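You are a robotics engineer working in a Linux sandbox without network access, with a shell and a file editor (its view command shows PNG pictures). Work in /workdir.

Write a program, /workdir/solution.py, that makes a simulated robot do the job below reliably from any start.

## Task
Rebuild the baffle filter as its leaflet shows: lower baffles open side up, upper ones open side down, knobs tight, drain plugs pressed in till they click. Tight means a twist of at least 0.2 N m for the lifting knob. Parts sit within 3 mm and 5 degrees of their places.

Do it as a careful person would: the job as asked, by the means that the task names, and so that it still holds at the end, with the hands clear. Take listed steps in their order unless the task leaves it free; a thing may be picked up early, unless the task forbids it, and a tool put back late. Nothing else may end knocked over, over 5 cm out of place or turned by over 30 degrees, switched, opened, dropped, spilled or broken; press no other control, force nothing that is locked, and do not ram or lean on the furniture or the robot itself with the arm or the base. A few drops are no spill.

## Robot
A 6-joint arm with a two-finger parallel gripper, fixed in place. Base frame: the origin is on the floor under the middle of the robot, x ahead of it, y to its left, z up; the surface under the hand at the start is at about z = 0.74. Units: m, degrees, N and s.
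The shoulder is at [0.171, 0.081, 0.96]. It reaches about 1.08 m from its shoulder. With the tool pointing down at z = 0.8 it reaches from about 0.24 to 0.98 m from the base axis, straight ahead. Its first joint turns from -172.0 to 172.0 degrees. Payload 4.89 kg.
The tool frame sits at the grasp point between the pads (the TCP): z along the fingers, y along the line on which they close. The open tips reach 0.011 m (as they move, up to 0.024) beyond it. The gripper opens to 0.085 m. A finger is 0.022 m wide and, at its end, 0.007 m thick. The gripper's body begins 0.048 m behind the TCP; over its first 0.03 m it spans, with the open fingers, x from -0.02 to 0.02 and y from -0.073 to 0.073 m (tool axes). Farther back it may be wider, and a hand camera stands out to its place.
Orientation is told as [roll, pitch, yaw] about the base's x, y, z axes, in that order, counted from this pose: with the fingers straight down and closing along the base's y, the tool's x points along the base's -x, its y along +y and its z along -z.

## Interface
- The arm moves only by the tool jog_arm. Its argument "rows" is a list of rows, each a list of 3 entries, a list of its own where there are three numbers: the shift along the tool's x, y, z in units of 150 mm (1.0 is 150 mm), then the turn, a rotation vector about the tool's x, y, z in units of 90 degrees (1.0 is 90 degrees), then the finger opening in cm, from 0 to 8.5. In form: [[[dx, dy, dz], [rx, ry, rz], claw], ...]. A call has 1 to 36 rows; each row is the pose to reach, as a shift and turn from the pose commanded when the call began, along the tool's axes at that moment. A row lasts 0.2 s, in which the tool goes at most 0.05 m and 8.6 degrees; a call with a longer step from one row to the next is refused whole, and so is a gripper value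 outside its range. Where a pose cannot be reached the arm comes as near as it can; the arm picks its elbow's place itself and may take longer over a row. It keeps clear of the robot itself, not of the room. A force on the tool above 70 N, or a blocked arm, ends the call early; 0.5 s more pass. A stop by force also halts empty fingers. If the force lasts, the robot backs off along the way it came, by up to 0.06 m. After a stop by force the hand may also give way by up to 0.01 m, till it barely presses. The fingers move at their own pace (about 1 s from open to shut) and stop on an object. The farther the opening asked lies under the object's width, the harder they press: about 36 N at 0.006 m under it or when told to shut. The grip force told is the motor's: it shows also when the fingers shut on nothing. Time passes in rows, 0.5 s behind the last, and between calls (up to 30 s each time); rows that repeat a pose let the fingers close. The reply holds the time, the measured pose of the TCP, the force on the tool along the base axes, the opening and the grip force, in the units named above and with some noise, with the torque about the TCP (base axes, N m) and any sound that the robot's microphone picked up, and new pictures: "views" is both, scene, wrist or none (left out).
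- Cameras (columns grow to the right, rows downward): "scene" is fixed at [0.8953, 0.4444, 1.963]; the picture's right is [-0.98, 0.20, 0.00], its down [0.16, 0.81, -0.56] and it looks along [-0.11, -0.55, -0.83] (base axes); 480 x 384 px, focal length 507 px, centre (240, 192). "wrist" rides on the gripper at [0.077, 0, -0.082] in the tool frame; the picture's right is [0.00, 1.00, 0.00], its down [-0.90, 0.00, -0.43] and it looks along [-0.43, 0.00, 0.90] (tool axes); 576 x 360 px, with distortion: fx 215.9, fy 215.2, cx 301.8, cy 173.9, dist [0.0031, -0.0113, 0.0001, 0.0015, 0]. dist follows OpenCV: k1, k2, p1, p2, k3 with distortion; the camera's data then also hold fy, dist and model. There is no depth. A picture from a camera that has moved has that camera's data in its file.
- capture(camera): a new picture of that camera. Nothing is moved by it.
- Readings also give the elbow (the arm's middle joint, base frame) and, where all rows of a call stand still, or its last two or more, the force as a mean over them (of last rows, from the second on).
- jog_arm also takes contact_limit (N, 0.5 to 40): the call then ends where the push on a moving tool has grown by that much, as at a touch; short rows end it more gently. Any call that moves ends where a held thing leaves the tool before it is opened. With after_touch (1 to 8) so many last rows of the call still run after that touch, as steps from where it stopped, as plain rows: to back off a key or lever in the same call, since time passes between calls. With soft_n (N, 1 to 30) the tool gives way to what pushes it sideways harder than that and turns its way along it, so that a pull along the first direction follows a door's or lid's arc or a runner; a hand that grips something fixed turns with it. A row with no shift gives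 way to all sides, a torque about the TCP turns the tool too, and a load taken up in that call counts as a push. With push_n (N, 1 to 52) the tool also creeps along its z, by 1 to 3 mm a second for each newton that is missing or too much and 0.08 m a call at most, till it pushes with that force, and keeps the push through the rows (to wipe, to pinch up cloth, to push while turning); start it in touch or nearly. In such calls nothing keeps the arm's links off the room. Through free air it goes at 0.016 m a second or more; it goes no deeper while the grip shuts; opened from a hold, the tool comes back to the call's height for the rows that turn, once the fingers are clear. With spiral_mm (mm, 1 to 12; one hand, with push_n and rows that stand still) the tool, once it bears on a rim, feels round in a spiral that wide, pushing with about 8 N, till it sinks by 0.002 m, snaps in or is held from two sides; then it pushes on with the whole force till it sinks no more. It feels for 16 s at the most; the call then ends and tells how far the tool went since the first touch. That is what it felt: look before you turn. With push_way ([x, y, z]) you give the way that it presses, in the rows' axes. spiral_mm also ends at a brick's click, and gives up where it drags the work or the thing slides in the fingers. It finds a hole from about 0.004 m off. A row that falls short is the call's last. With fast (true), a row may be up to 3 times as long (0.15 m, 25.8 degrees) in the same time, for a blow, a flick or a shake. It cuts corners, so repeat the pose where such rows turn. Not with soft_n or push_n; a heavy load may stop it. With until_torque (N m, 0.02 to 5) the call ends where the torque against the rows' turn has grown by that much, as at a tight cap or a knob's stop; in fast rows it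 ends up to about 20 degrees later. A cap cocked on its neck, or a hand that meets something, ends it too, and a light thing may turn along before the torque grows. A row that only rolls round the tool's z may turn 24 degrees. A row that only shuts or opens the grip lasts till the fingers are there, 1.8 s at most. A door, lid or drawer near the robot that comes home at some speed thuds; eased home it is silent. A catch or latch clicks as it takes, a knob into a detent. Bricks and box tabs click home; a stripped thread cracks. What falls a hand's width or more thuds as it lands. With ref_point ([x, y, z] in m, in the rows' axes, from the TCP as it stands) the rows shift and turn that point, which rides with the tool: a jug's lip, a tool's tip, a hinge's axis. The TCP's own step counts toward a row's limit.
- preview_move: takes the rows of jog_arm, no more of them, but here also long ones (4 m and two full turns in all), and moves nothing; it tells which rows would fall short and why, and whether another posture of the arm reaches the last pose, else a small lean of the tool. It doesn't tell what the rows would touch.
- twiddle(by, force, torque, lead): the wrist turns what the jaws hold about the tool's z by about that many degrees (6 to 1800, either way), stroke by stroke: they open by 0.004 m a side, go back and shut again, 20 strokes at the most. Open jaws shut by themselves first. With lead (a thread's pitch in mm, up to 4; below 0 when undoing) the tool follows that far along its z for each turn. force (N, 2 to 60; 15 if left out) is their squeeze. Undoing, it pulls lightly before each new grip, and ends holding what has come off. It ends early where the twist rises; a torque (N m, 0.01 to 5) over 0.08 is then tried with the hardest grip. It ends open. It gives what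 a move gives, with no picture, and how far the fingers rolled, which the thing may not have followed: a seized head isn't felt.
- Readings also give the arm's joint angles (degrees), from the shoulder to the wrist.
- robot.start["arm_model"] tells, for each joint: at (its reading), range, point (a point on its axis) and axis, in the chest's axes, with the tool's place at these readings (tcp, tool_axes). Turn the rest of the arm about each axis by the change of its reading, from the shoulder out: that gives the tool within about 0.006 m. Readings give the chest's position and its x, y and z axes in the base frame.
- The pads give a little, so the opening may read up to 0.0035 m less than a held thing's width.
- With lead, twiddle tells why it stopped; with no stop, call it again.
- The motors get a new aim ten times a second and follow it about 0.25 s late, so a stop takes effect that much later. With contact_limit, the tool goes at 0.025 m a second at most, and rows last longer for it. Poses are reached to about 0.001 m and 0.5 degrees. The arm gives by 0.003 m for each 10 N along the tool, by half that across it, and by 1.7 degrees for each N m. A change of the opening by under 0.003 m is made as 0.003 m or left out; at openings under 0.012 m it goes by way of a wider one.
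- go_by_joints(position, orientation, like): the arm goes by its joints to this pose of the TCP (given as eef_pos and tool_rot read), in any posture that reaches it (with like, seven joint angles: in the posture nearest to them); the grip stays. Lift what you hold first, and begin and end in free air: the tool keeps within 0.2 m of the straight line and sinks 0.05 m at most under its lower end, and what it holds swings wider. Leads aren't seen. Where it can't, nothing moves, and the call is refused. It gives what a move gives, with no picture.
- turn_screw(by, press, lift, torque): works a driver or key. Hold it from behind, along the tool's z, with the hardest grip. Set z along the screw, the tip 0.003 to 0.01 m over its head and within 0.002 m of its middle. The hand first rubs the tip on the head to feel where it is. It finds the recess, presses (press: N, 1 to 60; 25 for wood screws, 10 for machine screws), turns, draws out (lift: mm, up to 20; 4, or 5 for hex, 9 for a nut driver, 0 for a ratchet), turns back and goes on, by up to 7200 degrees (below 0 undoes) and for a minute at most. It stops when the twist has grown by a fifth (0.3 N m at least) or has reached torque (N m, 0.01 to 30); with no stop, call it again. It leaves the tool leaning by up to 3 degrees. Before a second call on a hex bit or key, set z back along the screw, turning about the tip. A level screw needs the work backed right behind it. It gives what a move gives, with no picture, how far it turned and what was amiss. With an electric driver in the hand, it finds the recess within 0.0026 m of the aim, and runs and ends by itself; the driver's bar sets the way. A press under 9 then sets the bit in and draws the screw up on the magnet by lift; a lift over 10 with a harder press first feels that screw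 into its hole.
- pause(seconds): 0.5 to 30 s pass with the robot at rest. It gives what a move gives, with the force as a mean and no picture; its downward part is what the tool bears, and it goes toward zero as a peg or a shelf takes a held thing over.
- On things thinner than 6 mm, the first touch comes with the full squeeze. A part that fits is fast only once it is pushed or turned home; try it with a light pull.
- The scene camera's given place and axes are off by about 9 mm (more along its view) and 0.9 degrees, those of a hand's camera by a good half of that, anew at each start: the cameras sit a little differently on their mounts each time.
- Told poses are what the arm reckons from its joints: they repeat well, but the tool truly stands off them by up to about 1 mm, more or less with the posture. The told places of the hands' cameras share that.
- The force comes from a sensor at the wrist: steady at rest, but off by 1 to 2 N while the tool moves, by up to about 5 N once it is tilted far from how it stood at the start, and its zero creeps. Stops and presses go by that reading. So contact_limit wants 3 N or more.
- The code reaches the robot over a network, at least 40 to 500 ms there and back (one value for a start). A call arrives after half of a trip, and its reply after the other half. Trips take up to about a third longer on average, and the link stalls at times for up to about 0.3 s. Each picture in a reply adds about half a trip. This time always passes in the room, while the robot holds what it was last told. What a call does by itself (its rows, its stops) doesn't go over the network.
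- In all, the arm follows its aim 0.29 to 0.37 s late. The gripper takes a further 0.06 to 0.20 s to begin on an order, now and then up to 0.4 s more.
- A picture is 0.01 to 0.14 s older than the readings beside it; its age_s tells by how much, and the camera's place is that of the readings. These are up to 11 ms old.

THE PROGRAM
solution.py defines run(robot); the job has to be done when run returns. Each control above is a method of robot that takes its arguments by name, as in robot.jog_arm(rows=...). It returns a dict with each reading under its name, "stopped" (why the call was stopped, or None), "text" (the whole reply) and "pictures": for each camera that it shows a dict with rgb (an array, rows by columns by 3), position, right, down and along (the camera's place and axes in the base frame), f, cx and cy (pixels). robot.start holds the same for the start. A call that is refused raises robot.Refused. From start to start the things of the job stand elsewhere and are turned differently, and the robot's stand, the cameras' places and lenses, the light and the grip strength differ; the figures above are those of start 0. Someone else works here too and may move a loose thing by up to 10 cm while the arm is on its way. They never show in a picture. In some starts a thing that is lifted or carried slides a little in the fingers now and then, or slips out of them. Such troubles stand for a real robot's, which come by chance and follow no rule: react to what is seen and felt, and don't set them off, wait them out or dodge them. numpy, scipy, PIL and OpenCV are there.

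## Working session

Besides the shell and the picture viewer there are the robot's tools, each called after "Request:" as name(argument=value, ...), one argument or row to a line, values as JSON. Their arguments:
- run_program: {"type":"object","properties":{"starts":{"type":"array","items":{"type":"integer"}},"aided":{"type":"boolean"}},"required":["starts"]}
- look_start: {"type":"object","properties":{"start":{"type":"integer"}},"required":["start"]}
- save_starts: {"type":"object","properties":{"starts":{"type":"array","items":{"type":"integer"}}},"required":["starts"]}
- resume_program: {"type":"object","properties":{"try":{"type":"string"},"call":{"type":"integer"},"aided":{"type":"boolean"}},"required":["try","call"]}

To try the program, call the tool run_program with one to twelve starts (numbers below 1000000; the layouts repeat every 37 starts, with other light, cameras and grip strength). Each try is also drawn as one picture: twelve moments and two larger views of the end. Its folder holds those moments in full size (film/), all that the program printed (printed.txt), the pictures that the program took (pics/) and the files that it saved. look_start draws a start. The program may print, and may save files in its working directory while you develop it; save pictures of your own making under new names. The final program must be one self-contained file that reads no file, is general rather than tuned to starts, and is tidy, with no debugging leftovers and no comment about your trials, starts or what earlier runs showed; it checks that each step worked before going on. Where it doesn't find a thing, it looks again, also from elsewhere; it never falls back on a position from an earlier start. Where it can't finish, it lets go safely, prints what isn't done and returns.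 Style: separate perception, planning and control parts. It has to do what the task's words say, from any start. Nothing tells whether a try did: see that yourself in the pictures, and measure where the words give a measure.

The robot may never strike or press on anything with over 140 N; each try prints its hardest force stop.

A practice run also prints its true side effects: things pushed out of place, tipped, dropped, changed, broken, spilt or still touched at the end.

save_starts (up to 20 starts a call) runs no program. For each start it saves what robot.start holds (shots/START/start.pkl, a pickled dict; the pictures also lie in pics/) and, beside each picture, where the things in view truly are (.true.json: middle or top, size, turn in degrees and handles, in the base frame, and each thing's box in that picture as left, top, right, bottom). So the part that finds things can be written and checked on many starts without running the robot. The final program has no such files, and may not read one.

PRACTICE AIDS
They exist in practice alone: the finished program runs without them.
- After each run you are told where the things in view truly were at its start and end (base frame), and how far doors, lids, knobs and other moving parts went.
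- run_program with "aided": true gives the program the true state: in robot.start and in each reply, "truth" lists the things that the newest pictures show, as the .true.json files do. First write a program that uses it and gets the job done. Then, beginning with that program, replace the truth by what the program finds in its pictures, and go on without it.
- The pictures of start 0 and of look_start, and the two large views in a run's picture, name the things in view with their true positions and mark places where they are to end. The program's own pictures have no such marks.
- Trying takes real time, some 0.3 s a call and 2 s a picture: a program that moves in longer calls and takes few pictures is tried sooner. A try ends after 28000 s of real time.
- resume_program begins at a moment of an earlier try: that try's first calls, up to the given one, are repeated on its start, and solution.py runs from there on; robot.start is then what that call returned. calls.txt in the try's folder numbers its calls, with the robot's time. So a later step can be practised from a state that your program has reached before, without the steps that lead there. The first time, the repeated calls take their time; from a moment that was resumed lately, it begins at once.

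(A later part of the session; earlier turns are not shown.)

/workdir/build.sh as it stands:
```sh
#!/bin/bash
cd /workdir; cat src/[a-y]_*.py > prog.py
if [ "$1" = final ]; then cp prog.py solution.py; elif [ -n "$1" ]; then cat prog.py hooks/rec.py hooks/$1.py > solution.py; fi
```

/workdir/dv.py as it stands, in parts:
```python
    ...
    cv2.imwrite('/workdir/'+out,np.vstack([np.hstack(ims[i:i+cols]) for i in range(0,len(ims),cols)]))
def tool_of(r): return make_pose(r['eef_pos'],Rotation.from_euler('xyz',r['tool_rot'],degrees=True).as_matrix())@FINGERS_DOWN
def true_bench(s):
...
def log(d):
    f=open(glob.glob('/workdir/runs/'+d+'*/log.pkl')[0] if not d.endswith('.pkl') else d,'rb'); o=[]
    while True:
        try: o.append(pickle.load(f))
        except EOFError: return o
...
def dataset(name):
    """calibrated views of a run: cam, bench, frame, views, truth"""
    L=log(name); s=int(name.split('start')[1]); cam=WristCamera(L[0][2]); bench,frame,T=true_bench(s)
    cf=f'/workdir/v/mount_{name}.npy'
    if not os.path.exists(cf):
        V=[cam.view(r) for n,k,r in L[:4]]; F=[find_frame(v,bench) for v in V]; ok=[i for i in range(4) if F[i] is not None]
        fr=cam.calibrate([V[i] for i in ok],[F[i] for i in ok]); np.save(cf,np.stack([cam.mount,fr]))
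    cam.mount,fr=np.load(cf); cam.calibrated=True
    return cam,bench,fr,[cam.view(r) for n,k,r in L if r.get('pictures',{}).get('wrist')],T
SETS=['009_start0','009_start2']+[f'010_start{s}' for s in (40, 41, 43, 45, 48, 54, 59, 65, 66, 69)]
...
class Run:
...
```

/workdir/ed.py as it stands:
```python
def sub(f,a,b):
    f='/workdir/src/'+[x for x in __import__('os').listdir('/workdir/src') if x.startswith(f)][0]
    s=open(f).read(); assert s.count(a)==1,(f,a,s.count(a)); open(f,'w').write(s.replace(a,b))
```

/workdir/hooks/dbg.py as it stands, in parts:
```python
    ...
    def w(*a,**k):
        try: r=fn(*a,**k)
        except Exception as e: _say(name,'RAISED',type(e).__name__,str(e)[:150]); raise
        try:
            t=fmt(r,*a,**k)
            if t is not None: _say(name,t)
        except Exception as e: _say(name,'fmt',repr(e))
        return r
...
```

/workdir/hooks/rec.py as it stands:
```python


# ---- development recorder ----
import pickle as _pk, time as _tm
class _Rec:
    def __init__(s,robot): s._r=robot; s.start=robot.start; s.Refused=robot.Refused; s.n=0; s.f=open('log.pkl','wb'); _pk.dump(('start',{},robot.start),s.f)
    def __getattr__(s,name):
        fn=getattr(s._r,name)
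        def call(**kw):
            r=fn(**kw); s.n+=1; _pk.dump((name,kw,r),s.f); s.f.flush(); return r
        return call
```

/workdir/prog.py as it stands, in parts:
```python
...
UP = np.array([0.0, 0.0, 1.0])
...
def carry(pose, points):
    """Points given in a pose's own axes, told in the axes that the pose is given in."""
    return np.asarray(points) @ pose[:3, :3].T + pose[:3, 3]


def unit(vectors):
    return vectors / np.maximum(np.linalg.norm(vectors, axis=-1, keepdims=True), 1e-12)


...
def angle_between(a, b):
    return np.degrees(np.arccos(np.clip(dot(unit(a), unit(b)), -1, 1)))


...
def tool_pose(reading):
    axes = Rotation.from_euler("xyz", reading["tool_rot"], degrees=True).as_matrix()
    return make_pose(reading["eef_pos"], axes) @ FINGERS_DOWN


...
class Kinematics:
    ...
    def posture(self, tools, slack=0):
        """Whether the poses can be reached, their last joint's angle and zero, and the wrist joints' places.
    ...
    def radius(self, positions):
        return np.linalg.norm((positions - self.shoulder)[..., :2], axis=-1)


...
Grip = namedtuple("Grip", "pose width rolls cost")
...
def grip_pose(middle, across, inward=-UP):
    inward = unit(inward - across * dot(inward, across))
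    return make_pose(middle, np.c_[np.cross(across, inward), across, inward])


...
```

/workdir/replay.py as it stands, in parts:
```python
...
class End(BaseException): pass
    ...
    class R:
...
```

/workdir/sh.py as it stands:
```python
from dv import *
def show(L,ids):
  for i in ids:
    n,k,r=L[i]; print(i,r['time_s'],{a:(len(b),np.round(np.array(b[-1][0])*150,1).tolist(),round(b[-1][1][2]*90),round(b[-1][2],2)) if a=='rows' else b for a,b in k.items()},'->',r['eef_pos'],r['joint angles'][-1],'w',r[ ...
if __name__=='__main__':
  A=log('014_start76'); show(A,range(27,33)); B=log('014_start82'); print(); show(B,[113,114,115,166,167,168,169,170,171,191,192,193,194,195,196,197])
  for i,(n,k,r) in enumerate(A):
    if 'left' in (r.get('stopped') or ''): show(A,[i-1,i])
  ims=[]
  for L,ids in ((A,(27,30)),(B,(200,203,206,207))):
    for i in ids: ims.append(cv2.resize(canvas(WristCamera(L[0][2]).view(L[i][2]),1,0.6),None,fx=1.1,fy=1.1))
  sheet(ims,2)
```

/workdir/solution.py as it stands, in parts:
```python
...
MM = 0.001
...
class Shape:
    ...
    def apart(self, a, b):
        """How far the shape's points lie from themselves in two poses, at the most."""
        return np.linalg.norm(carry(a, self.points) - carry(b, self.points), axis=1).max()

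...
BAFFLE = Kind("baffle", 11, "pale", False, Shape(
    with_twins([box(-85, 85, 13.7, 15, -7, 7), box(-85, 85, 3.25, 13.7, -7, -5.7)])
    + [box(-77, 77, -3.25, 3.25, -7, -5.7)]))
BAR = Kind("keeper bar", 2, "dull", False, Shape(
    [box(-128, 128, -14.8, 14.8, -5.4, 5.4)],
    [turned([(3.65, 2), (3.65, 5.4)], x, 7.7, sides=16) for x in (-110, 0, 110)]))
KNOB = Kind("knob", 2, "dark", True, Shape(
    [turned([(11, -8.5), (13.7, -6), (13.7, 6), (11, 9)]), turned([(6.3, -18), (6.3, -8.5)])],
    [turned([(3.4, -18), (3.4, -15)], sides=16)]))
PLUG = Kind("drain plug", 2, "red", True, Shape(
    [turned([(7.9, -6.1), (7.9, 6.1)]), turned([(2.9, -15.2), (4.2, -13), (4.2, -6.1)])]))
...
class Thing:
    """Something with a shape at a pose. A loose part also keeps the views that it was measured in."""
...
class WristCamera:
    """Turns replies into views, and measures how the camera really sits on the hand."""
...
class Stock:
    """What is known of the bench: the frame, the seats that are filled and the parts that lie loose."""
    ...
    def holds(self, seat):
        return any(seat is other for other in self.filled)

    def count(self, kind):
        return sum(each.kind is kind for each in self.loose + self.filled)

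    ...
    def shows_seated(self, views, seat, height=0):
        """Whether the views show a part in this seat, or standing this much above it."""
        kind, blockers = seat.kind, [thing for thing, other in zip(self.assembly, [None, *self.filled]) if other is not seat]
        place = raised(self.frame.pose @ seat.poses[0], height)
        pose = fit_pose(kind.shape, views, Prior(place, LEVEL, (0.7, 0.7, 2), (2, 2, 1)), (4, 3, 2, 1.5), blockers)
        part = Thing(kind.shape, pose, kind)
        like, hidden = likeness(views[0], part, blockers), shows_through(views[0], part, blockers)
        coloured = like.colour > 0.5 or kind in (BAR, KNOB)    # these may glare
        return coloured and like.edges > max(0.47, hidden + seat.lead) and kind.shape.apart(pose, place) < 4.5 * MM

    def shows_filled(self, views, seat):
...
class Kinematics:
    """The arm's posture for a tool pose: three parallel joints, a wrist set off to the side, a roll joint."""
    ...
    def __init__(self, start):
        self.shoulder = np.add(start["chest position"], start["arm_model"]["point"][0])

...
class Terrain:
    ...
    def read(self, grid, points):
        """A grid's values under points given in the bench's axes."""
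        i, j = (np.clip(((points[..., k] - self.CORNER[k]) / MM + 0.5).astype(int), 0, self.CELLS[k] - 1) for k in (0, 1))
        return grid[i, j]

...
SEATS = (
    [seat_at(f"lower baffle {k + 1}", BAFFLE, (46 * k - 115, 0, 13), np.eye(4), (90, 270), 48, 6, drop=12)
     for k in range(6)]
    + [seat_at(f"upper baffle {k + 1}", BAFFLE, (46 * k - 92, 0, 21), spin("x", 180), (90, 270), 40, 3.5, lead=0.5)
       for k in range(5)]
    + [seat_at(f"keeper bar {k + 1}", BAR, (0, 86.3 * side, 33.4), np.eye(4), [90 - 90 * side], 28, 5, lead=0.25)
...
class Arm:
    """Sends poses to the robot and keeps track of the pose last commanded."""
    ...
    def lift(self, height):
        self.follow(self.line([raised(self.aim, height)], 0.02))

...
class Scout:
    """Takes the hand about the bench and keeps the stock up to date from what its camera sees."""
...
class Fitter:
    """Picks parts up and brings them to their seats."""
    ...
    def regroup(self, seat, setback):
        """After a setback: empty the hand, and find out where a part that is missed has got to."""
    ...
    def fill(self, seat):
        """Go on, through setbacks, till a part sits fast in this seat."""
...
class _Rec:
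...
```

```bash
cd /workdir; export OMP_NUM_THREADS=1 OPENBLAS_NUM_THREADS=1; cat > t.py <<'E'
from ed import sub
sub('d_','''        return coloured and like.edges > max(0.47, hidden + seat.lead) and kind.shape.apart(pose, place) < 4.5 * MM
''','''        in_place = kind.shape.apart(pose, place) < max(4.5 * MM, seat.play)
        return coloured and in_place and like.edges > max(0.47, hidden + seat.lead)
''')
E
python3 t.py; ./build.sh; cat > mkresume.py <<'E'
"""mkresume.py RUN CALL [lost x y z]: builds solution.py that goes on from that call of a replayed run"""
from dv import *
import subprocess
name,call=sys.argv[1],int(sys.argv[2]); R=Run(name); d=R.S['views'][min(k for k in R.S['views'] if k>=call)]; s0=R.L[0][2]
l=lambda a:repr(np.asarray(a).tolist())
pic={k:(v.tolist() if isinstance(v,np.ndarray) else v) for k,v in s0['pictures']['wrist'].items() if k!='rgb'}
start={k:s0[k] for k in ('eef_pos','tool_rot','chest position','arm_model')}
lost=[float(x) for x in sys.argv[4:7]]
open('hooks/res.py','w').write(open('hooks/dbg.py').read()+f'''
_S0={start!r}; _S0['pictures']={{'wrist':{{**{pic!r},'rgb':np.zeros((360,576,3),np.uint8)}}}}
def run(robot):
    _R[0]=robot=_Rec(robot); K={{k.name:k for k in (BAFFLE,BAR,KNOB,PLUG)}}
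    sc=Scout.__new__(Scout); sc.robot,sc.arm,sc.eyes=robot,Arm(robot),defaultdict(list)
    sc.camera,sc.kinematics=WristCamera(_S0),Kinematics(_S0); sc.camera.mount=np.array({l(d['mount'])}); sc.camera.calibrated=True
    st=sc.stock=Stock(np.array({l(d['bench'])}),np.array({l(d['frame'])})); st.filled=[x for x in SEATS if x.name in {d['filled']!r}]
    st.loose=[Thing(K[k].shape,np.array(p),K[k]) for k,p in {[(k,p.tolist()) for k,p in d['loose']]!r}]
    f=Fitter(sc); todo=[x for x in SEATS if not st.holds(x)]
    try:
        if {lost!r}:
            f.last_seen[todo[0].kind]=np.array({lost!r}); f.counted=st.count(todo[0].kind)+1; f.regroup(todo[0],None)
        for seat in todo[:_SEATS[0]]: f.fill(seat); print('done',seat.name)
    except (Stuck,Setback,Interrupted) as e: print('stuck',e)
    sc.arm.lift(0.08)
_SEATS=[{os.environ.get('N',20)}]
''')
subprocess.run(['./build.sh','res'])
E
time python3 replay.py 018_start91 | tail -1; python3 tp.py 17 3 26 7 19 23 | cut -c1-250; N=1 python3 mkresume.py 018_start91 233 lost 0.6414 -0.3026 0.7843; python3 -c "import solution"
```

```text
018_start91 285 286 86
17: .............. KN[S 57>33 w27+16] KN[S 48>42 w27+16] . dr[S 0>0 w16+7] dr[57>33 w16+16] - 4s max 1.2
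3: ..... ba[24>0 w1+16] ......... dr[S 0>0 w16+16] dr[57>33 w16+16] - 2s max 0.7
26: ..... ba[13>0 w1+16] ......... dr[S 12>0 w21+16] dr[S 0>0 w16+16] dr[S 0>0 w16+16] dr[S 0>0 w16+16] dr[S 0>0 w16+16] LOOP dr[S 0>0 w16+16] dr[S 0>0 w16+16] dr[S 0>0 w16+16] dr[S 0>0 w16+16] dr[S 0>0 w16+16] LOOP  9s max 0.9
7: ............... dr[S 35>0 w21+10] dr[S 0>0 w16+16] dr[S 0>0 w16+16] dr[S 0>0 w16+16] dr[S 0>0 w16+16] LOOP dr[S 0>0 w16+16] dr[S 0>0 w16+16] dr[S 0>0 w16+16] dr[S 0>0 w16+16] dr[S 0>0 w16+16] LOOP  12s max 2.4
19: ..... ba[16>12 w30+16] ......... dr[S 12>0 w21+16] dr[57>33 w16+16] - 2s max 0.8
23: ............... dr[S 0>0 w21+16] dr[57>33 w16+16] - 2s max 1.0
real	5m20.080s
user	5m13.100s
sys	0m2.116s
```

```bash
cd /workdir; export OMP_NUM_THREADS=1 OPENBLAS_NUM_THREADS=1; cat > t.py <<'E'
from ed import sub
sub('h_','''        ends = Grip(grip_pose(carry(part.pose, (0, 0, -4.5 * MM)), z), size[2], [0, 12, -12], 4)
        return [Grip(grip_pose(part.position, unit(np.cross(z, UP))), size[0], [0, 15, -15, 30, -30], 0), ends]
''','''        across = [Grip(grip_pose(part.position + z * higher * MM, unit(np.cross(z, UP))), size[0], range(-30, 31, 15), higher / 4)
                  for higher in (0, 1.5)]
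        return [*across, Grip(grip_pose(part.position - z * 4.5 * MM, z), size[2], [0, 12, -12], 4)]
''')
E
python3 t.py; ./build.sh; time python3 tp.py | cut -c1-230
```

```text
0: ..... ba[40>0 w1+16] ......... dr[57>31 w16+16] - 2s max 0.6
1: ..... ba[8>0 w1+16] ..... ke[0>0 w30+10] .. KN[S 12>12 w27+16] . dr[S 0>0 w16+16] dr[57>33 w16+16] - 2s max 0.9
2: ..... ba[S 33>33 w1+16] ......... KN[S 24>8 w27+10] KN[S 48>42 w27+16] . dr[57>33 w16+16] - 2s max 0.6
3: ..... ba[24>0 w1+16] ......... dr[S 0>0 w16+16] dr[57>33 w16+16] - 2s max 1.1
4: ..... ba[32>0 w1+16] ......... dr[S 0>0 w16+16] dr[57>33 w16+16] - 2s max 1.0
5: ............... dr[S 0>0 w16+16] dr[57>33 w16+16] - 3s max 1.2
6: ..... ba[33>0 w30+16] ........ KN[S 24>24 w27+16] KN[S 48>42 w27+16] . dr[S 0>0 w16+16] dr[60>30 w16+16] - 3s max 1.0
7: ............... dr[S 35>0 w21+10] dr[60>30 w16+16] - 5s max 3.8
8: .............. KN[S 57>33 w27+16] KN[S 48>42 w27+16] . dr[S 0>0 w16+16] dr[60>30 w16+16] - 4s max 1.7
9: ............... dr[57>33 w16+16] - 1s max 0.1
10: ............... dr[S 0>0 w16+16] dr[60>30 w16+16] - 2s max 1.0
11: .............. KN[S 57>33 w27+16] KN[S 48>42 w27+16] . dr[57>33 w16+16] - 3s max 1.3
12: ............... dr[S 24>24 w16+16] dr[57>33 w16+16] - 2s max 0.9
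13: ..... ba[16>12 w30+16] ......... dr[S 0>0 w16+16] dr[57>33 w16+16] - 2s max 1.1
14: ..... ba[5>0 w1+16] ......... dr[57>33 w16+16] - 1s max 0.2
15: ............... dr[S 0>23 w16+16] dr[60>30 w16+16] - 2s max 1.2
16: .............. KN[S 12>12 w27+16] . dr[57>33 w16+16] - 1s max 0.1
17: .............. KN[S 57>33 w27+16] KN[S 48>42 w27+16] . dr[S 0>0 w16+7] dr[57>33 w16+16] - 4s max 1.5
18: ............... dr[57>33 w16+16] - 1s max 0.1
19: ..... ba[16>12 w30+16] ......... dr[S 12>0 w21+16] dr[57>33 w16+16] - 2s max 1.1
20: ............... dr[S 0>3 w16+16] dr[57>33 w16+16] - 3s max 1.3
21: ..... ba[20>12 w1+16] ......... dr[S 0>0 w16+16] dr[57>33 w16+16] - 2s max 1.1
22: ..... ba[16>12 w30+16] ........ KN[S 0>0 w27+16] KN[S 48>42 w27+16] . dr[S 19>34 w16+16] dr[60>30 w16+16] - 4s max 2.2
23: ............... dr[S 0>0 w21+16] dr[60>30 w16+16] - 2s max 1.2
24: ..... ba[S 29>33 w30+16] ......... KN[S 12>12 w27+16] . dr[S 24>0 w21+16] dr[60>30 w16+16] - 3s max 1.0
25: . ba[19>0 w30+16] ............. dr[S 0>0 w16+16] dr[57>33 w16+16] - 2s max 1.1
26: ..... ba[13>0 w1+16] ......... dr[S 12>0 w21+16] dr[60>30 w16+16] - 3s max 1.4
27: ..... ba[16>12 w30+16] ......... dr[S 24>24 w16+16] dr[57>33 w16+16] - 2s max 1.1
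28: .............. KN[S 57>33 w27+16] KN[S 50>42 w27+16] . dr[57>33 w16+16] - 3s max 1.6
29: ba[14>0 w30+16] .... ba[25>0 w1+16] .........-- 1s max 0.1
30: ba[19>0 w30+16] ............. KN[S 24>24 w27+16] . dr[S 0>0 w16+16] dr[57>33 w16+16] - 2s max 0.9
31: ............... dr[57>33 w16+16] - 1s max 0.2
32: .............. KN[S 57>33 w27+16] KN[S 50>42 w27+16] . dr[S 0>0 w16+16] dr[57>33 w16+16] - 4s max 1.3
33: ............... dr[S 0>0 w16+16] dr[57>33 w16+16] - 2s max 1.2
34: ..... ba[20>12 w1+16] ........ KN[S 12>12 w27+16] .-- 1s max 0.1
35: ............... dr[S 0>0 w16+16] dr[57>33 w16+16] - 2s max 1.2
36: ............... dr[S 0>0 w16+16] dr[57>33 w16+16] - 2s max 1.1
real	0m45.977s
user	1m28.643s
sys	0m1.368s
```

```bash
cd /workdir; export OMP_NUM_THREADS=1 OPENBLAS_NUM_THREADS=1; N=2 python3 mkresume.py 018_start91 233 0.6414 -0.3026 0.7843 2>&1 | tail -1; N=2 python3 mkresume.py 018_start91 233 lost 0.6414 -0.3026 0.7843; tail -5 solution.py | cut -c1-200; sed -n 232,235p runs/018_start91/calls.txt | cut -c1-100
```

```text
            f.last_seen[todo[0].kind]=np.array([0.6414, -0.3026, 0.7843]); f.counted=st.count(todo[0].kind)+1; f.regroup(todo[0],None)
        for seat in todo[:_SEATS[0]]: f.fill(seat); print('done',seat.name)
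    except (Stuck,Setback,Interrupted) as e: print('stuck',e)
    sc.arm.lift(0.08)
_SEATS=[2]
232 627.7 s jog_arm
233 630.2 s jog_arm
234 631.5 s jog_arm
235 633.5 s jog_arm
```

Request:
resume_program(
  try="018_start91",
  call=233,
)

```text
start 91: the program ran to its end; ended at 1254 s after 121 calls; force stops 0; side effects: none; picture: runs/019_start91/film.png
truly, at the start (base frame, m): baffle middle [0.678, -0.108, 0.757], turned -54.0 degrees; baffle middle [0.718, -0.186, 0.757], turned 120.0 degrees; baffle middle [0.778, -0.219, 0.757], turned -45.0 degrees; baffle middle [0.82, -0.262, 0.757], turned -45.0 degrees; baffle middle [0.863, -0.304, 0.757], turned -45.0 degrees; baffle middle [0.905, -0.346, 0.757], turned -45.0 degrees; baffle middle [0.269, -0.559, 0.757], turned 135.0 degrees; baffle middle [0.311, -0.601, 0.757], turned 135.0 degrees; baffle middle [0.354, -0.643, 0.757], turned 135.0 degrees; baffle middle [0.396, -0.686, 0.757], turned 135.0 degrees; baffle middle [0.438, -0.728, 0.757], turned 135.0 degrees; keeper bar middle [0.646, -0.512, 0.755], turned -135.0 degrees; keeper bar middle [0.69, -0.556, 0.755], turned 45.0 degrees; lifting knob middle [0.532, -0.716, 0.763], turned -135.0 degrees; lifting knob middle [0.465, -0.892, 0.753], turned 74.0 degrees; drain plug middle [0.365, -0.495, 0.758], turned 111.0 degrees
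truly, at the end (base frame, m): baffle middle [0.447, -0.465, 0.763], turned -131.0 degrees; baffle middle [0.477, -0.431, 0.763], turned 49.0 degrees; baffle middle [0.507, -0.397, 0.763], turned 49.0 degrees; baffle middle [0.536, -0.361, 0.763], turned -131.0 degrees; baffle middle [0.566, -0.326, 0.763], turned -131.0 degrees; baffle middle [0.596, -0.291, 0.763], turned -131.0 degrees; baffle middle [0.462, -0.448, 0.771], turned -131.0 degrees; baffle middle [0.492, -0.413, 0.771], turned -131.0 degrees; baffle middle [0.522, -0.379, 0.771], turned -131.0 degrees; baffle middle [0.552, -0.343, 0.771], turned -131.0 degrees; baffle middle [0.582, -0.31, 0.771], turned -131.0 degrees; keeper bar middle [0.457, -0.322, 0.783], turned -131.0 degrees; keeper bar middle [0.587, -0.435, 0.783], turned 49.0 degrees; lifting knob middle [0.451, -0.317, 0.802], turned -148.0 degrees; lifting knob middle [0.593, -0.44, 0.802], turned 44.0 degrees; drain plug middle [0.598, -0.285, 0.77], turned 125.0 degrees
done drain plug 1
drain plug 2: the drain plug cannot be taken
drain plug 2: the drain plug cannot be taken
drain plug 2: there is no free way
drain plug 2: there is no free way
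drain plug 2: the drain plug cannot be taken
drain plug 2: the arm fell short
drain plug 2: there is no free way
drain plug 2: the arm fell short
drain plug 2: the arm fell short
stuck dev limit
```

```bash
cd /workdir; cut -c1-170 runs/019_start91/trace.txt
```

```text
2/633 frame False d 0,0,0 r 0,0,0 [0.3  0.33]
4/637 frame True d 0,-0.8,0 r 0,0,0 [0.81 0.81]
4/637 shows_seated False d 0.3,-0.3,-0.1 r 0,-0.4,0 e0.41 c0.00
4/637 shows_seated False d 0.7,-0.3,0 r -0.1,0.3,0 e0.40 c0.00
4/637 find_stray near [641.4, -302.6, 784.3] drain [598, -285, 770]/153
4/637 inspect drain [231, -707, 758]/90 drain [598, -285, 770]/153
7/665 approach drain plug 1 drain [231, -707, 758]/89 STAGE lean 0>1 w16+16 cost 0.4
8/675 feel False left 0.5,-0.4,0.3 F -0.4,0.1,0.7
9/676 pick w 15.0 d 0.2,0,-0.3 r 0,0,0
10/679 measure_held d -0.3,0,-0.2 r 0,0.1,0 s0.58
11/681 feel True left 0.3,0.2,-4.4 F -0.1,-0.6,0.3
14/698 approach drain plug 1 drain [289, -638, 758]/89 lean 57>32 w16+16 cost 5.4
15/703 feel False left -0.5,0.1,0.5 F 1.0,-0.9,2.0
16/705 pick w 15.0 d 0.1,0,-0.6 r 0,0,0
17/708 measure_held d -0.3,0,-0.2 r 0,0.3,0 s0.73
17/708 frame True d -0.5,0.4,0 r 0,0,0 [0.71 0.71]
18/711 feel True left 0.1,-0.4,-2.8 F -0.4,0.8,-0.1
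20/716 press 9  z 798.5
20/716 lower True -0.1,0.3,-0.6
22/719 frame True d 0.5,0.5,0 r 0,0,0 [0.73 0.73]
22/719 shows_seated True d 0.1,0.4,-1.4 r -0.9,0.7,0 e0.83 c0.96
24/723 feel True left 0.4,0.3,-9.1 F -0.2,-0.3,0
25/726 jog heard snap
26/728 press 48  z 808.9
27/729 press_home True
40/794 search drain [597, -287, 772]/132
42/806 approach RAISED Setback the drain plug cannot be taken
57/897 search drain [596, -288, 770]/124
58/909 approach RAISED Setback the drain plug cannot be taken
74/991 feel False left -0.3,0,0.3 F 2.0,-1.3,1.5
74/991 search RAISED NoWay there is no free way
89/1059 feel False left -0.2,0.2,0.2 F 1.2,-1.6,1.3
89/1059 search RAISED NoWay there is no free way
91/1070 approach RAISED Setback the drain plug cannot be taken
95/1114 jog the arm fell short
95/1114 search RAISED Interrupted the arm fell short
108/1180 feel False left -0.1,-0.4,-0.5 F 0.1,-1.4,0.6
108/1180 search RAISED NoWay there is no free way
115/1218 jog the arm fell short
115/1218 search RAISED Interrupted the arm fell short
120/1253 jog the arm fell short
120/1253 search RAISED Interrupted the arm fell short
```

View /workdir/runs/019_start91/film.png

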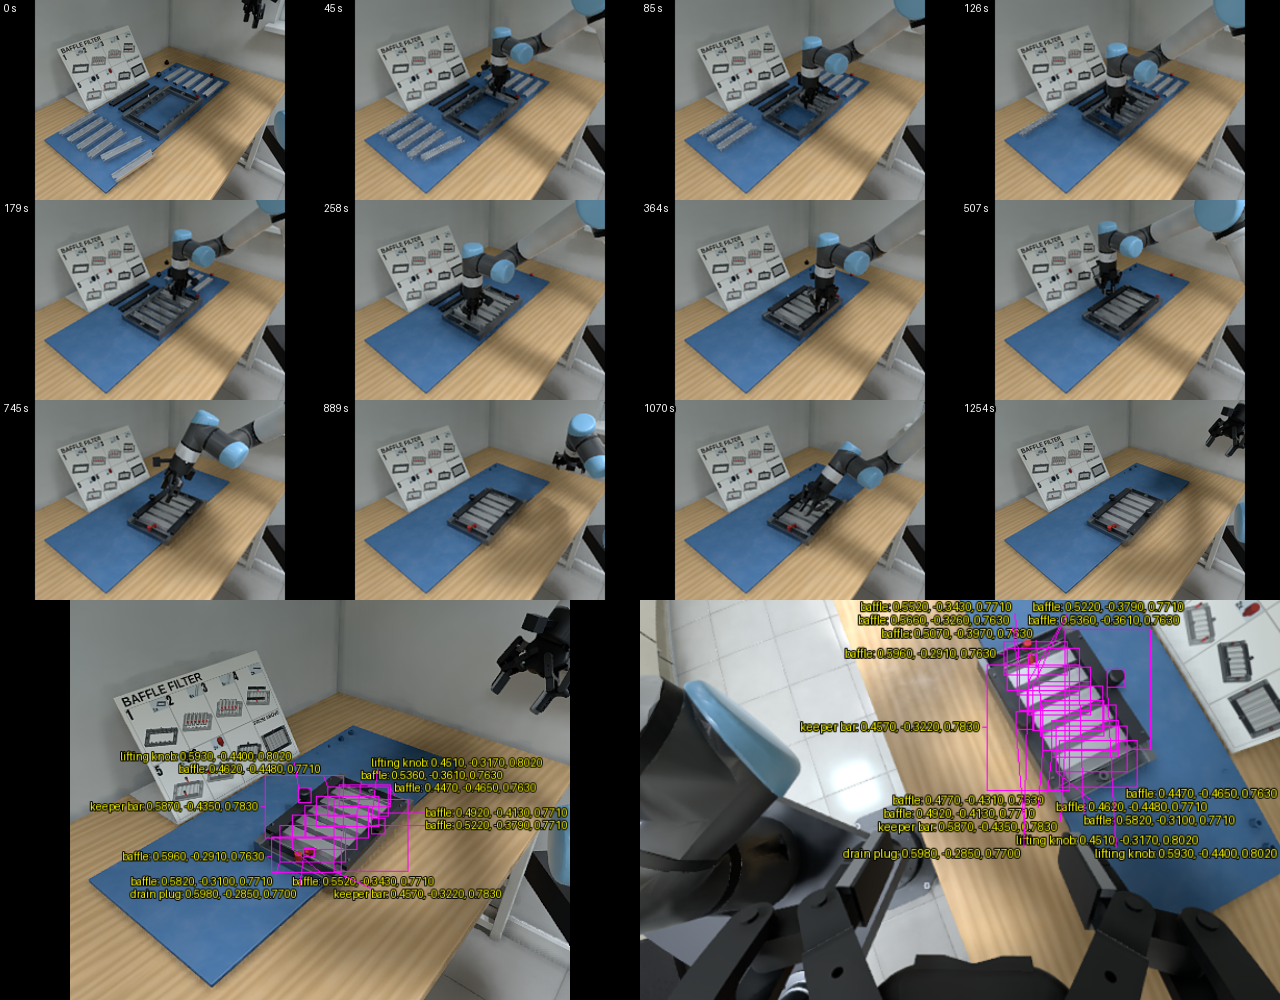

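```bash
cd /workdir; export OMP_NUM_THREADS=1 OPENBLAS_NUM_THREADS=1; cat > t.py <<'E'
from sh import *
A=log('019_start91'); kin=Kinematics(log('018_start91')[0][2])
for i in (71,72,74,86,87,94,95,105,106,114,115,119,120):
    r=A[i][2]; T=tool_pose(r); P=kin.posture(T); w=P.joints[0]-kin.shoulder
    print(i,r['eef_pos'],r['joint angles'],'lean',round(angle_between(T[:3,2],-UP)),'wrist r',np.hypot(*w[:2]).round(3),'z',w[2].round(2),'span',np.linalg.norm(P.joints[2]-kin.shoulder).round(3),P.reachable,[l for l in r['text'].split('\n') if 'reach' in l or 'short' in l])
print(A[0][2]['arm_model']['range'] if 'arm_model' in A[0][2] else log('018_start91')[0][2]['arm_model']['range'])
for d in sorted(glob.glob('runs/01[1-8]*')):
    L=log(d[5:]); t0=None
    for i in range(1,len(L)):
        n,k,r=L[i]; p=L[i-1][2]
        if r['grip_force']>5 and p['grip_force']<5: t0=(r['time_s'],r['eef_pos'],r['gripper_width'])
        if 'left the tool' in (r.get('stopped') or '') or t0 and p['gripper_width']>.0008 and r['gripper_width']<.0005 and p['grip_force']>5: print(d[5:],i,f"{p['time_s']-t0[0]:.1f}..{r['time_s']-t0[0]:.1f}s w{t0[2]}",np.round(np.subtract(r['eef_pos'],t0[1])*1000),len(k['rows']),(r['stopped'] or '')[:18],'fast' in k)
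E
python3 t.py | cut -c1-330
```

```text
71 [0.8964, -0.3643, 0.9019] [-41.6, 54.0, 0.0, 66.0, 151.1, 51.9, 132.5] lean 48 wrist r 0.781 z 0.11 span 0.685 True []
72 [0.8999, -0.3641, 0.9019] [-41.5, 54.4, 0.0, 65.6, 151.8, 51.7, 134.8] lean 48 wrist r 0.782 z 0.1 span 0.687 True []
74 [0.8602, -0.3655, 0.9317] [-43.6, 47.8, 0.0, 73.3, 151.4, 50.6, 132.5] lean 48 wrist r 0.749 z 0.13 span 0.656 True []
86 [0.201, -0.6546, 1.0118] [-101.8, 23.7, 0.0, 85.1, 100.3, 55.2, 75.3] lean 36 wrist r 0.655 z 0.25 span 0.602 True []
87 [0.8009, -0.2674, 0.8888] [-33.9, 40.7, 0.0, 100.1, 187.0, 76.2, 167.0] lean 48 wrist r 0.609 z 0.09 span 0.525 True []
94 [0.3442, -0.4104, 0.9185] [-94.2, 5.9, 0.0, 132.8, 134.1, 42.1, 83.8] lean 48 wrist r 0.424 z 0.12 span 0.328 True []
95 [0.2413, -0.3266, 0.9884] [-106.9, -17.0, 0.0, 130.2, 92.9, 56.2, 56.2] lean 39 wrist r 0.355 z 0.22 span 0.345 True ["out of reach, approached as far as the arm can: row 4 (row 4: the arm would meet the robot's body; short by 0.029 m and 3.0 degrees)"]
105 [0.8334, -0.4229, 0.9438] [-36.6, 59.6, 0.0, 29.9, 92.9, 92.8, 81.9] lean 4 wrist r 0.868 z 0.23 span 0.789 True []
106 [0.9656, -0.329, 0.9923] [-31.0, 62.6, 0.0, 23.9, 107.2, 77.8, 151.4] lean 24 wrist r 0.873 z 0.25 span 0.799 True []
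114 [0.5153, -0.3828, 0.9104] [-53.1, 20.1, 0.0, 101.8, 122.0, 90.0, -27.8] lean 0 wrist r 0.594 z 0.19 span 0.516 True []
115 [0.2236, -0.3031, 1.0062] [-107.8, -21.6, 0.0, 128.5, 86.7, 61.8, 47.1] lean 34 wrist r 0.34 z 0.25 span 0.356 True ["out of reach, approached as far as the arm can: row 13 (row 13: the arm would meet the robot's body; short by 0.018 m and 5.0 degrees)"]
119 [0.5421, -0.5506, 0.8392] [-65.4, 71.4, 0.0, 22.0, 48.2, 71.9, 17.1] lean 48 wrist r 0.875 z 0.04 span 0.802 True []
120 [0.2257, -0.3126, 1.0011] [-106.6, -17.7, 0.0, 126.8, 86.7, 61.9, 45.8] lean 35 wrist r 0.359 z 0.24 span 0.367 True ["out of reach, approached as far as the arm can: row 9 (row 9: the arm would meet the robot's body; short by 0.013 m and 3.0 degrees)"]
[[-170.0, 170.0], [-95.0, 112.0], [0.0, 0.0], [2.0, 164.0], [-66.0, 273.0], [-170.0, 170.0], [-175.0, 175.0]]Traceback (most recent call last):
  File "/workdir/t.py", line 8, in <module>
    L=log(d[5:]); t0=None
  File "/workdir/dv.py", line 26, in log
    f=open(glob.glob('/workdir/runs/'+d+'*/log.pkl')[0] if not d.endswith('.pkl') else d,'rb'); o=[]
           ~~~~~~~~~~~~~~~~~~~~~~~~~~~~~~~~~~~~~~~~~^^^
IndexError: list index out of range
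```

```bash
cd /workdir; export OMP_NUM_THREADS=1 OPENBLAS_NUM_THREADS=1; cat > t12.py <<'E'
# slip-outs, and the nearest approaches to the robot's own body
from sh import *
for d in sorted(glob.glob('runs/0[1-9][0-9]*/log.pkl')):
    if d<'runs/012' or (len(sys.argv)>1 and d[5:8]<sys.argv[1]): continue
    L=log(d); t0=None; kin=Kinematics(L[0][2]) if 'arm_model' in L[0][2] else None; near=(9,)
    for i in range(1,len(L)):
        n,k,r=L[i]; p=L[i-1][2]
        if r['grip_force']>5 and p['grip_force']<5: t0=(r['time_s'],r['eef_pos'],r['gripper_width'])
        if 'left the tool' in (r.get('stopped') or '') or t0 and p['gripper_width']>.0008 and r['gripper_width']<.0005 and p['grip_force']>5: print('  ',d[5:17],i,f"{p['time_s']-t0[0]:.1f}..{r['time_s']-t0[0]:.1f}s w{t0[2]}",np.round(np.subtract(r['eef_pos'],t0[1])*1000),len(k['rows']),(r['stopped'] or '')[:18],'fast' in k)
        if kin:
            T=tool_pose(r); rr=np.hypot(*T[:2,3]); w=kin.posture(T).joints[0]; near=min(near,(round(np.hypot(*w[:2]),3),round(rr,3),round(float(kin.radius(w)),3),i,'out of reach' in r['text']))
    print(d[5:17],'nearest wrist to base axis, tcp, wrist to shoulder',near)
E
python3 t12.py | cut -c1-200
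```

```text
   012_start5/l 58 -1.6..0.0s w0.0 [0. 0. 0.] 1 stopped in row 1:  False
012_start5/l nearest wrist to base axis, tcp, wrist to shoulder (np.float64(0.378), np.float64(0.418), 0.335, 382, False)
013_start5/l nearest wrist to base axis, tcp, wrist to shoulder (np.float64(0.452), np.float64(0.569), 0.393, 53, False)
   014_start76/ 144 0.0..1.4s w0.0301 [ -10. -105.   61.] 11 stopped in row 4:  True
014_start76/ nearest wrist to base axis, tcp, wrist to shoulder (np.float64(0.581), np.float64(0.615), 0.522, 173, False)
   014_start82/ 113 0.0..1.3s w0.0294 [-105.   -0.   60.] 7 stopped in row 4:  True
014_start82/ nearest wrist to base axis, tcp, wrist to shoulder (np.float64(0.419), np.float64(0.597), 0.366, 199, False)
   015_start113 28 0.0..1.6s w0.03 [-83. -62.  45.] 11 stopped in row 4:  True
015_start113 nearest wrist to base axis, tcp, wrist to shoulder (np.float64(0.639), np.float64(0.641), 0.589, 129, False)
016_start39/ nearest wrist to base axis, tcp, wrist to shoulder (np.float64(0.584), np.float64(0.674), 0.537, 204, False)
016_start71/ nearest wrist to base axis, tcp, wrist to shoulder (np.float64(0.711), np.float64(0.712), 0.666, 27, False)
016_start96/ nearest wrist to base axis, tcp, wrist to shoulder (np.float64(0.448), np.float64(0.646), 0.424, 230, False)
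017_start100 nearest wrist to base axis, tcp, wrist to shoulder (np.float64(0.482), np.float64(0.581), 0.424, 252, False)
017_start75/ nearest wrist to base axis, tcp, wrist to shoulder (np.float64(0.501), np.float64(0.622), 0.47, 236, False)
   017_start85/ 68 0.0..2.1s w0.03 [ 13. 227.  54.] 10 stopped in row 7:  True
   017_start85/ 91 0.0..1.8s w0.03 [-57. 178.  55.] 11 stopped in row 6:  True
017_start85/ nearest wrist to base axis, tcp, wrist to shoulder (np.float64(0.532), np.float64(0.664), 0.48, 170, False)
018_start104 nearest wrist to base axis, tcp, wrist to shoulder (np.float64(0.496), np.float64(0.696), 0.491, 197, False)
018_start77/ nearest wrist to base axis, tcp, wrist to shoulder (np.float64(0.583), np.float64(0.746), 0.548, 202, False)
   018_start80/ 182 27.6..30.3s w0.0275 [303. 148. 207.] 8 stopped in row 8:  False
018_start80/ nearest wrist to base axis, tcp, wrist to shoulder (np.float64(0.484), np.float64(0.624), 0.466, 172, False)
   018_start91/ 231 37.9..39.8s w0.0153 [229. 257.  73.] 7 stopped in row 7:  False
018_start91/ nearest wrist to base axis, tcp, wrist to shoulder (np.float64(0.458), np.float64(0.626), 0.44, 168, False)
019_start91/ nearest wrist to base axis, tcp, wrist to shoulder (np.float64(0.35), np.float64(0.377), 0.339, 116, False)
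```

```bash
cd /workdir && ls && wc -l src/* && cat build.sh && cat ed.py
```

```text
build.sh
corr5.npy
dimframe.py
dimparts.py
dv.py
ed.py
explore_base.py
fitlib.py
framefit.pkl
framefit2.pkl
geo.py
hooks
mask5.npy
mkresume.py
mont.py
pics
prog.py
replay.py
runs
sh.py
shots
solution.py
src
start0
stats.py
t.py
t10.py
t11.py
t12.py
t2.py
t3.py
t4.py
t5.py
t6.py
t7.py
t8.py
t9.py
tp.py
tq.py
trace.txt
v
   304 src/a_geometry.py
   313 src/b_view.py
   102 src/c_bench.py
   367 src/d_parts.py
   234 src/g_space.py
   262 src/h_moves.py
   129 src/m_control.py
   471 src/t_job.py
  2182 total
#!/bin/bash
cd /workdir; cat src/[a-y]_*.py > prog.py
if [ "$1" = final ]; then cp prog.py solution.py; elif [ -n "$1" ]; then cat prog.py hooks/rec.py hooks/$1.py > solution.py; fi
def sub(f,a,b):
    f='/workdir/src/'+[x for x in __import__('os').listdir('/workdir/src') if x.startswith(f)][0]
    s=open(f).read(); assert s.count(a)==1,(f,a,s.count(a)); open(f,'w').write(s.replace(a,b))
```

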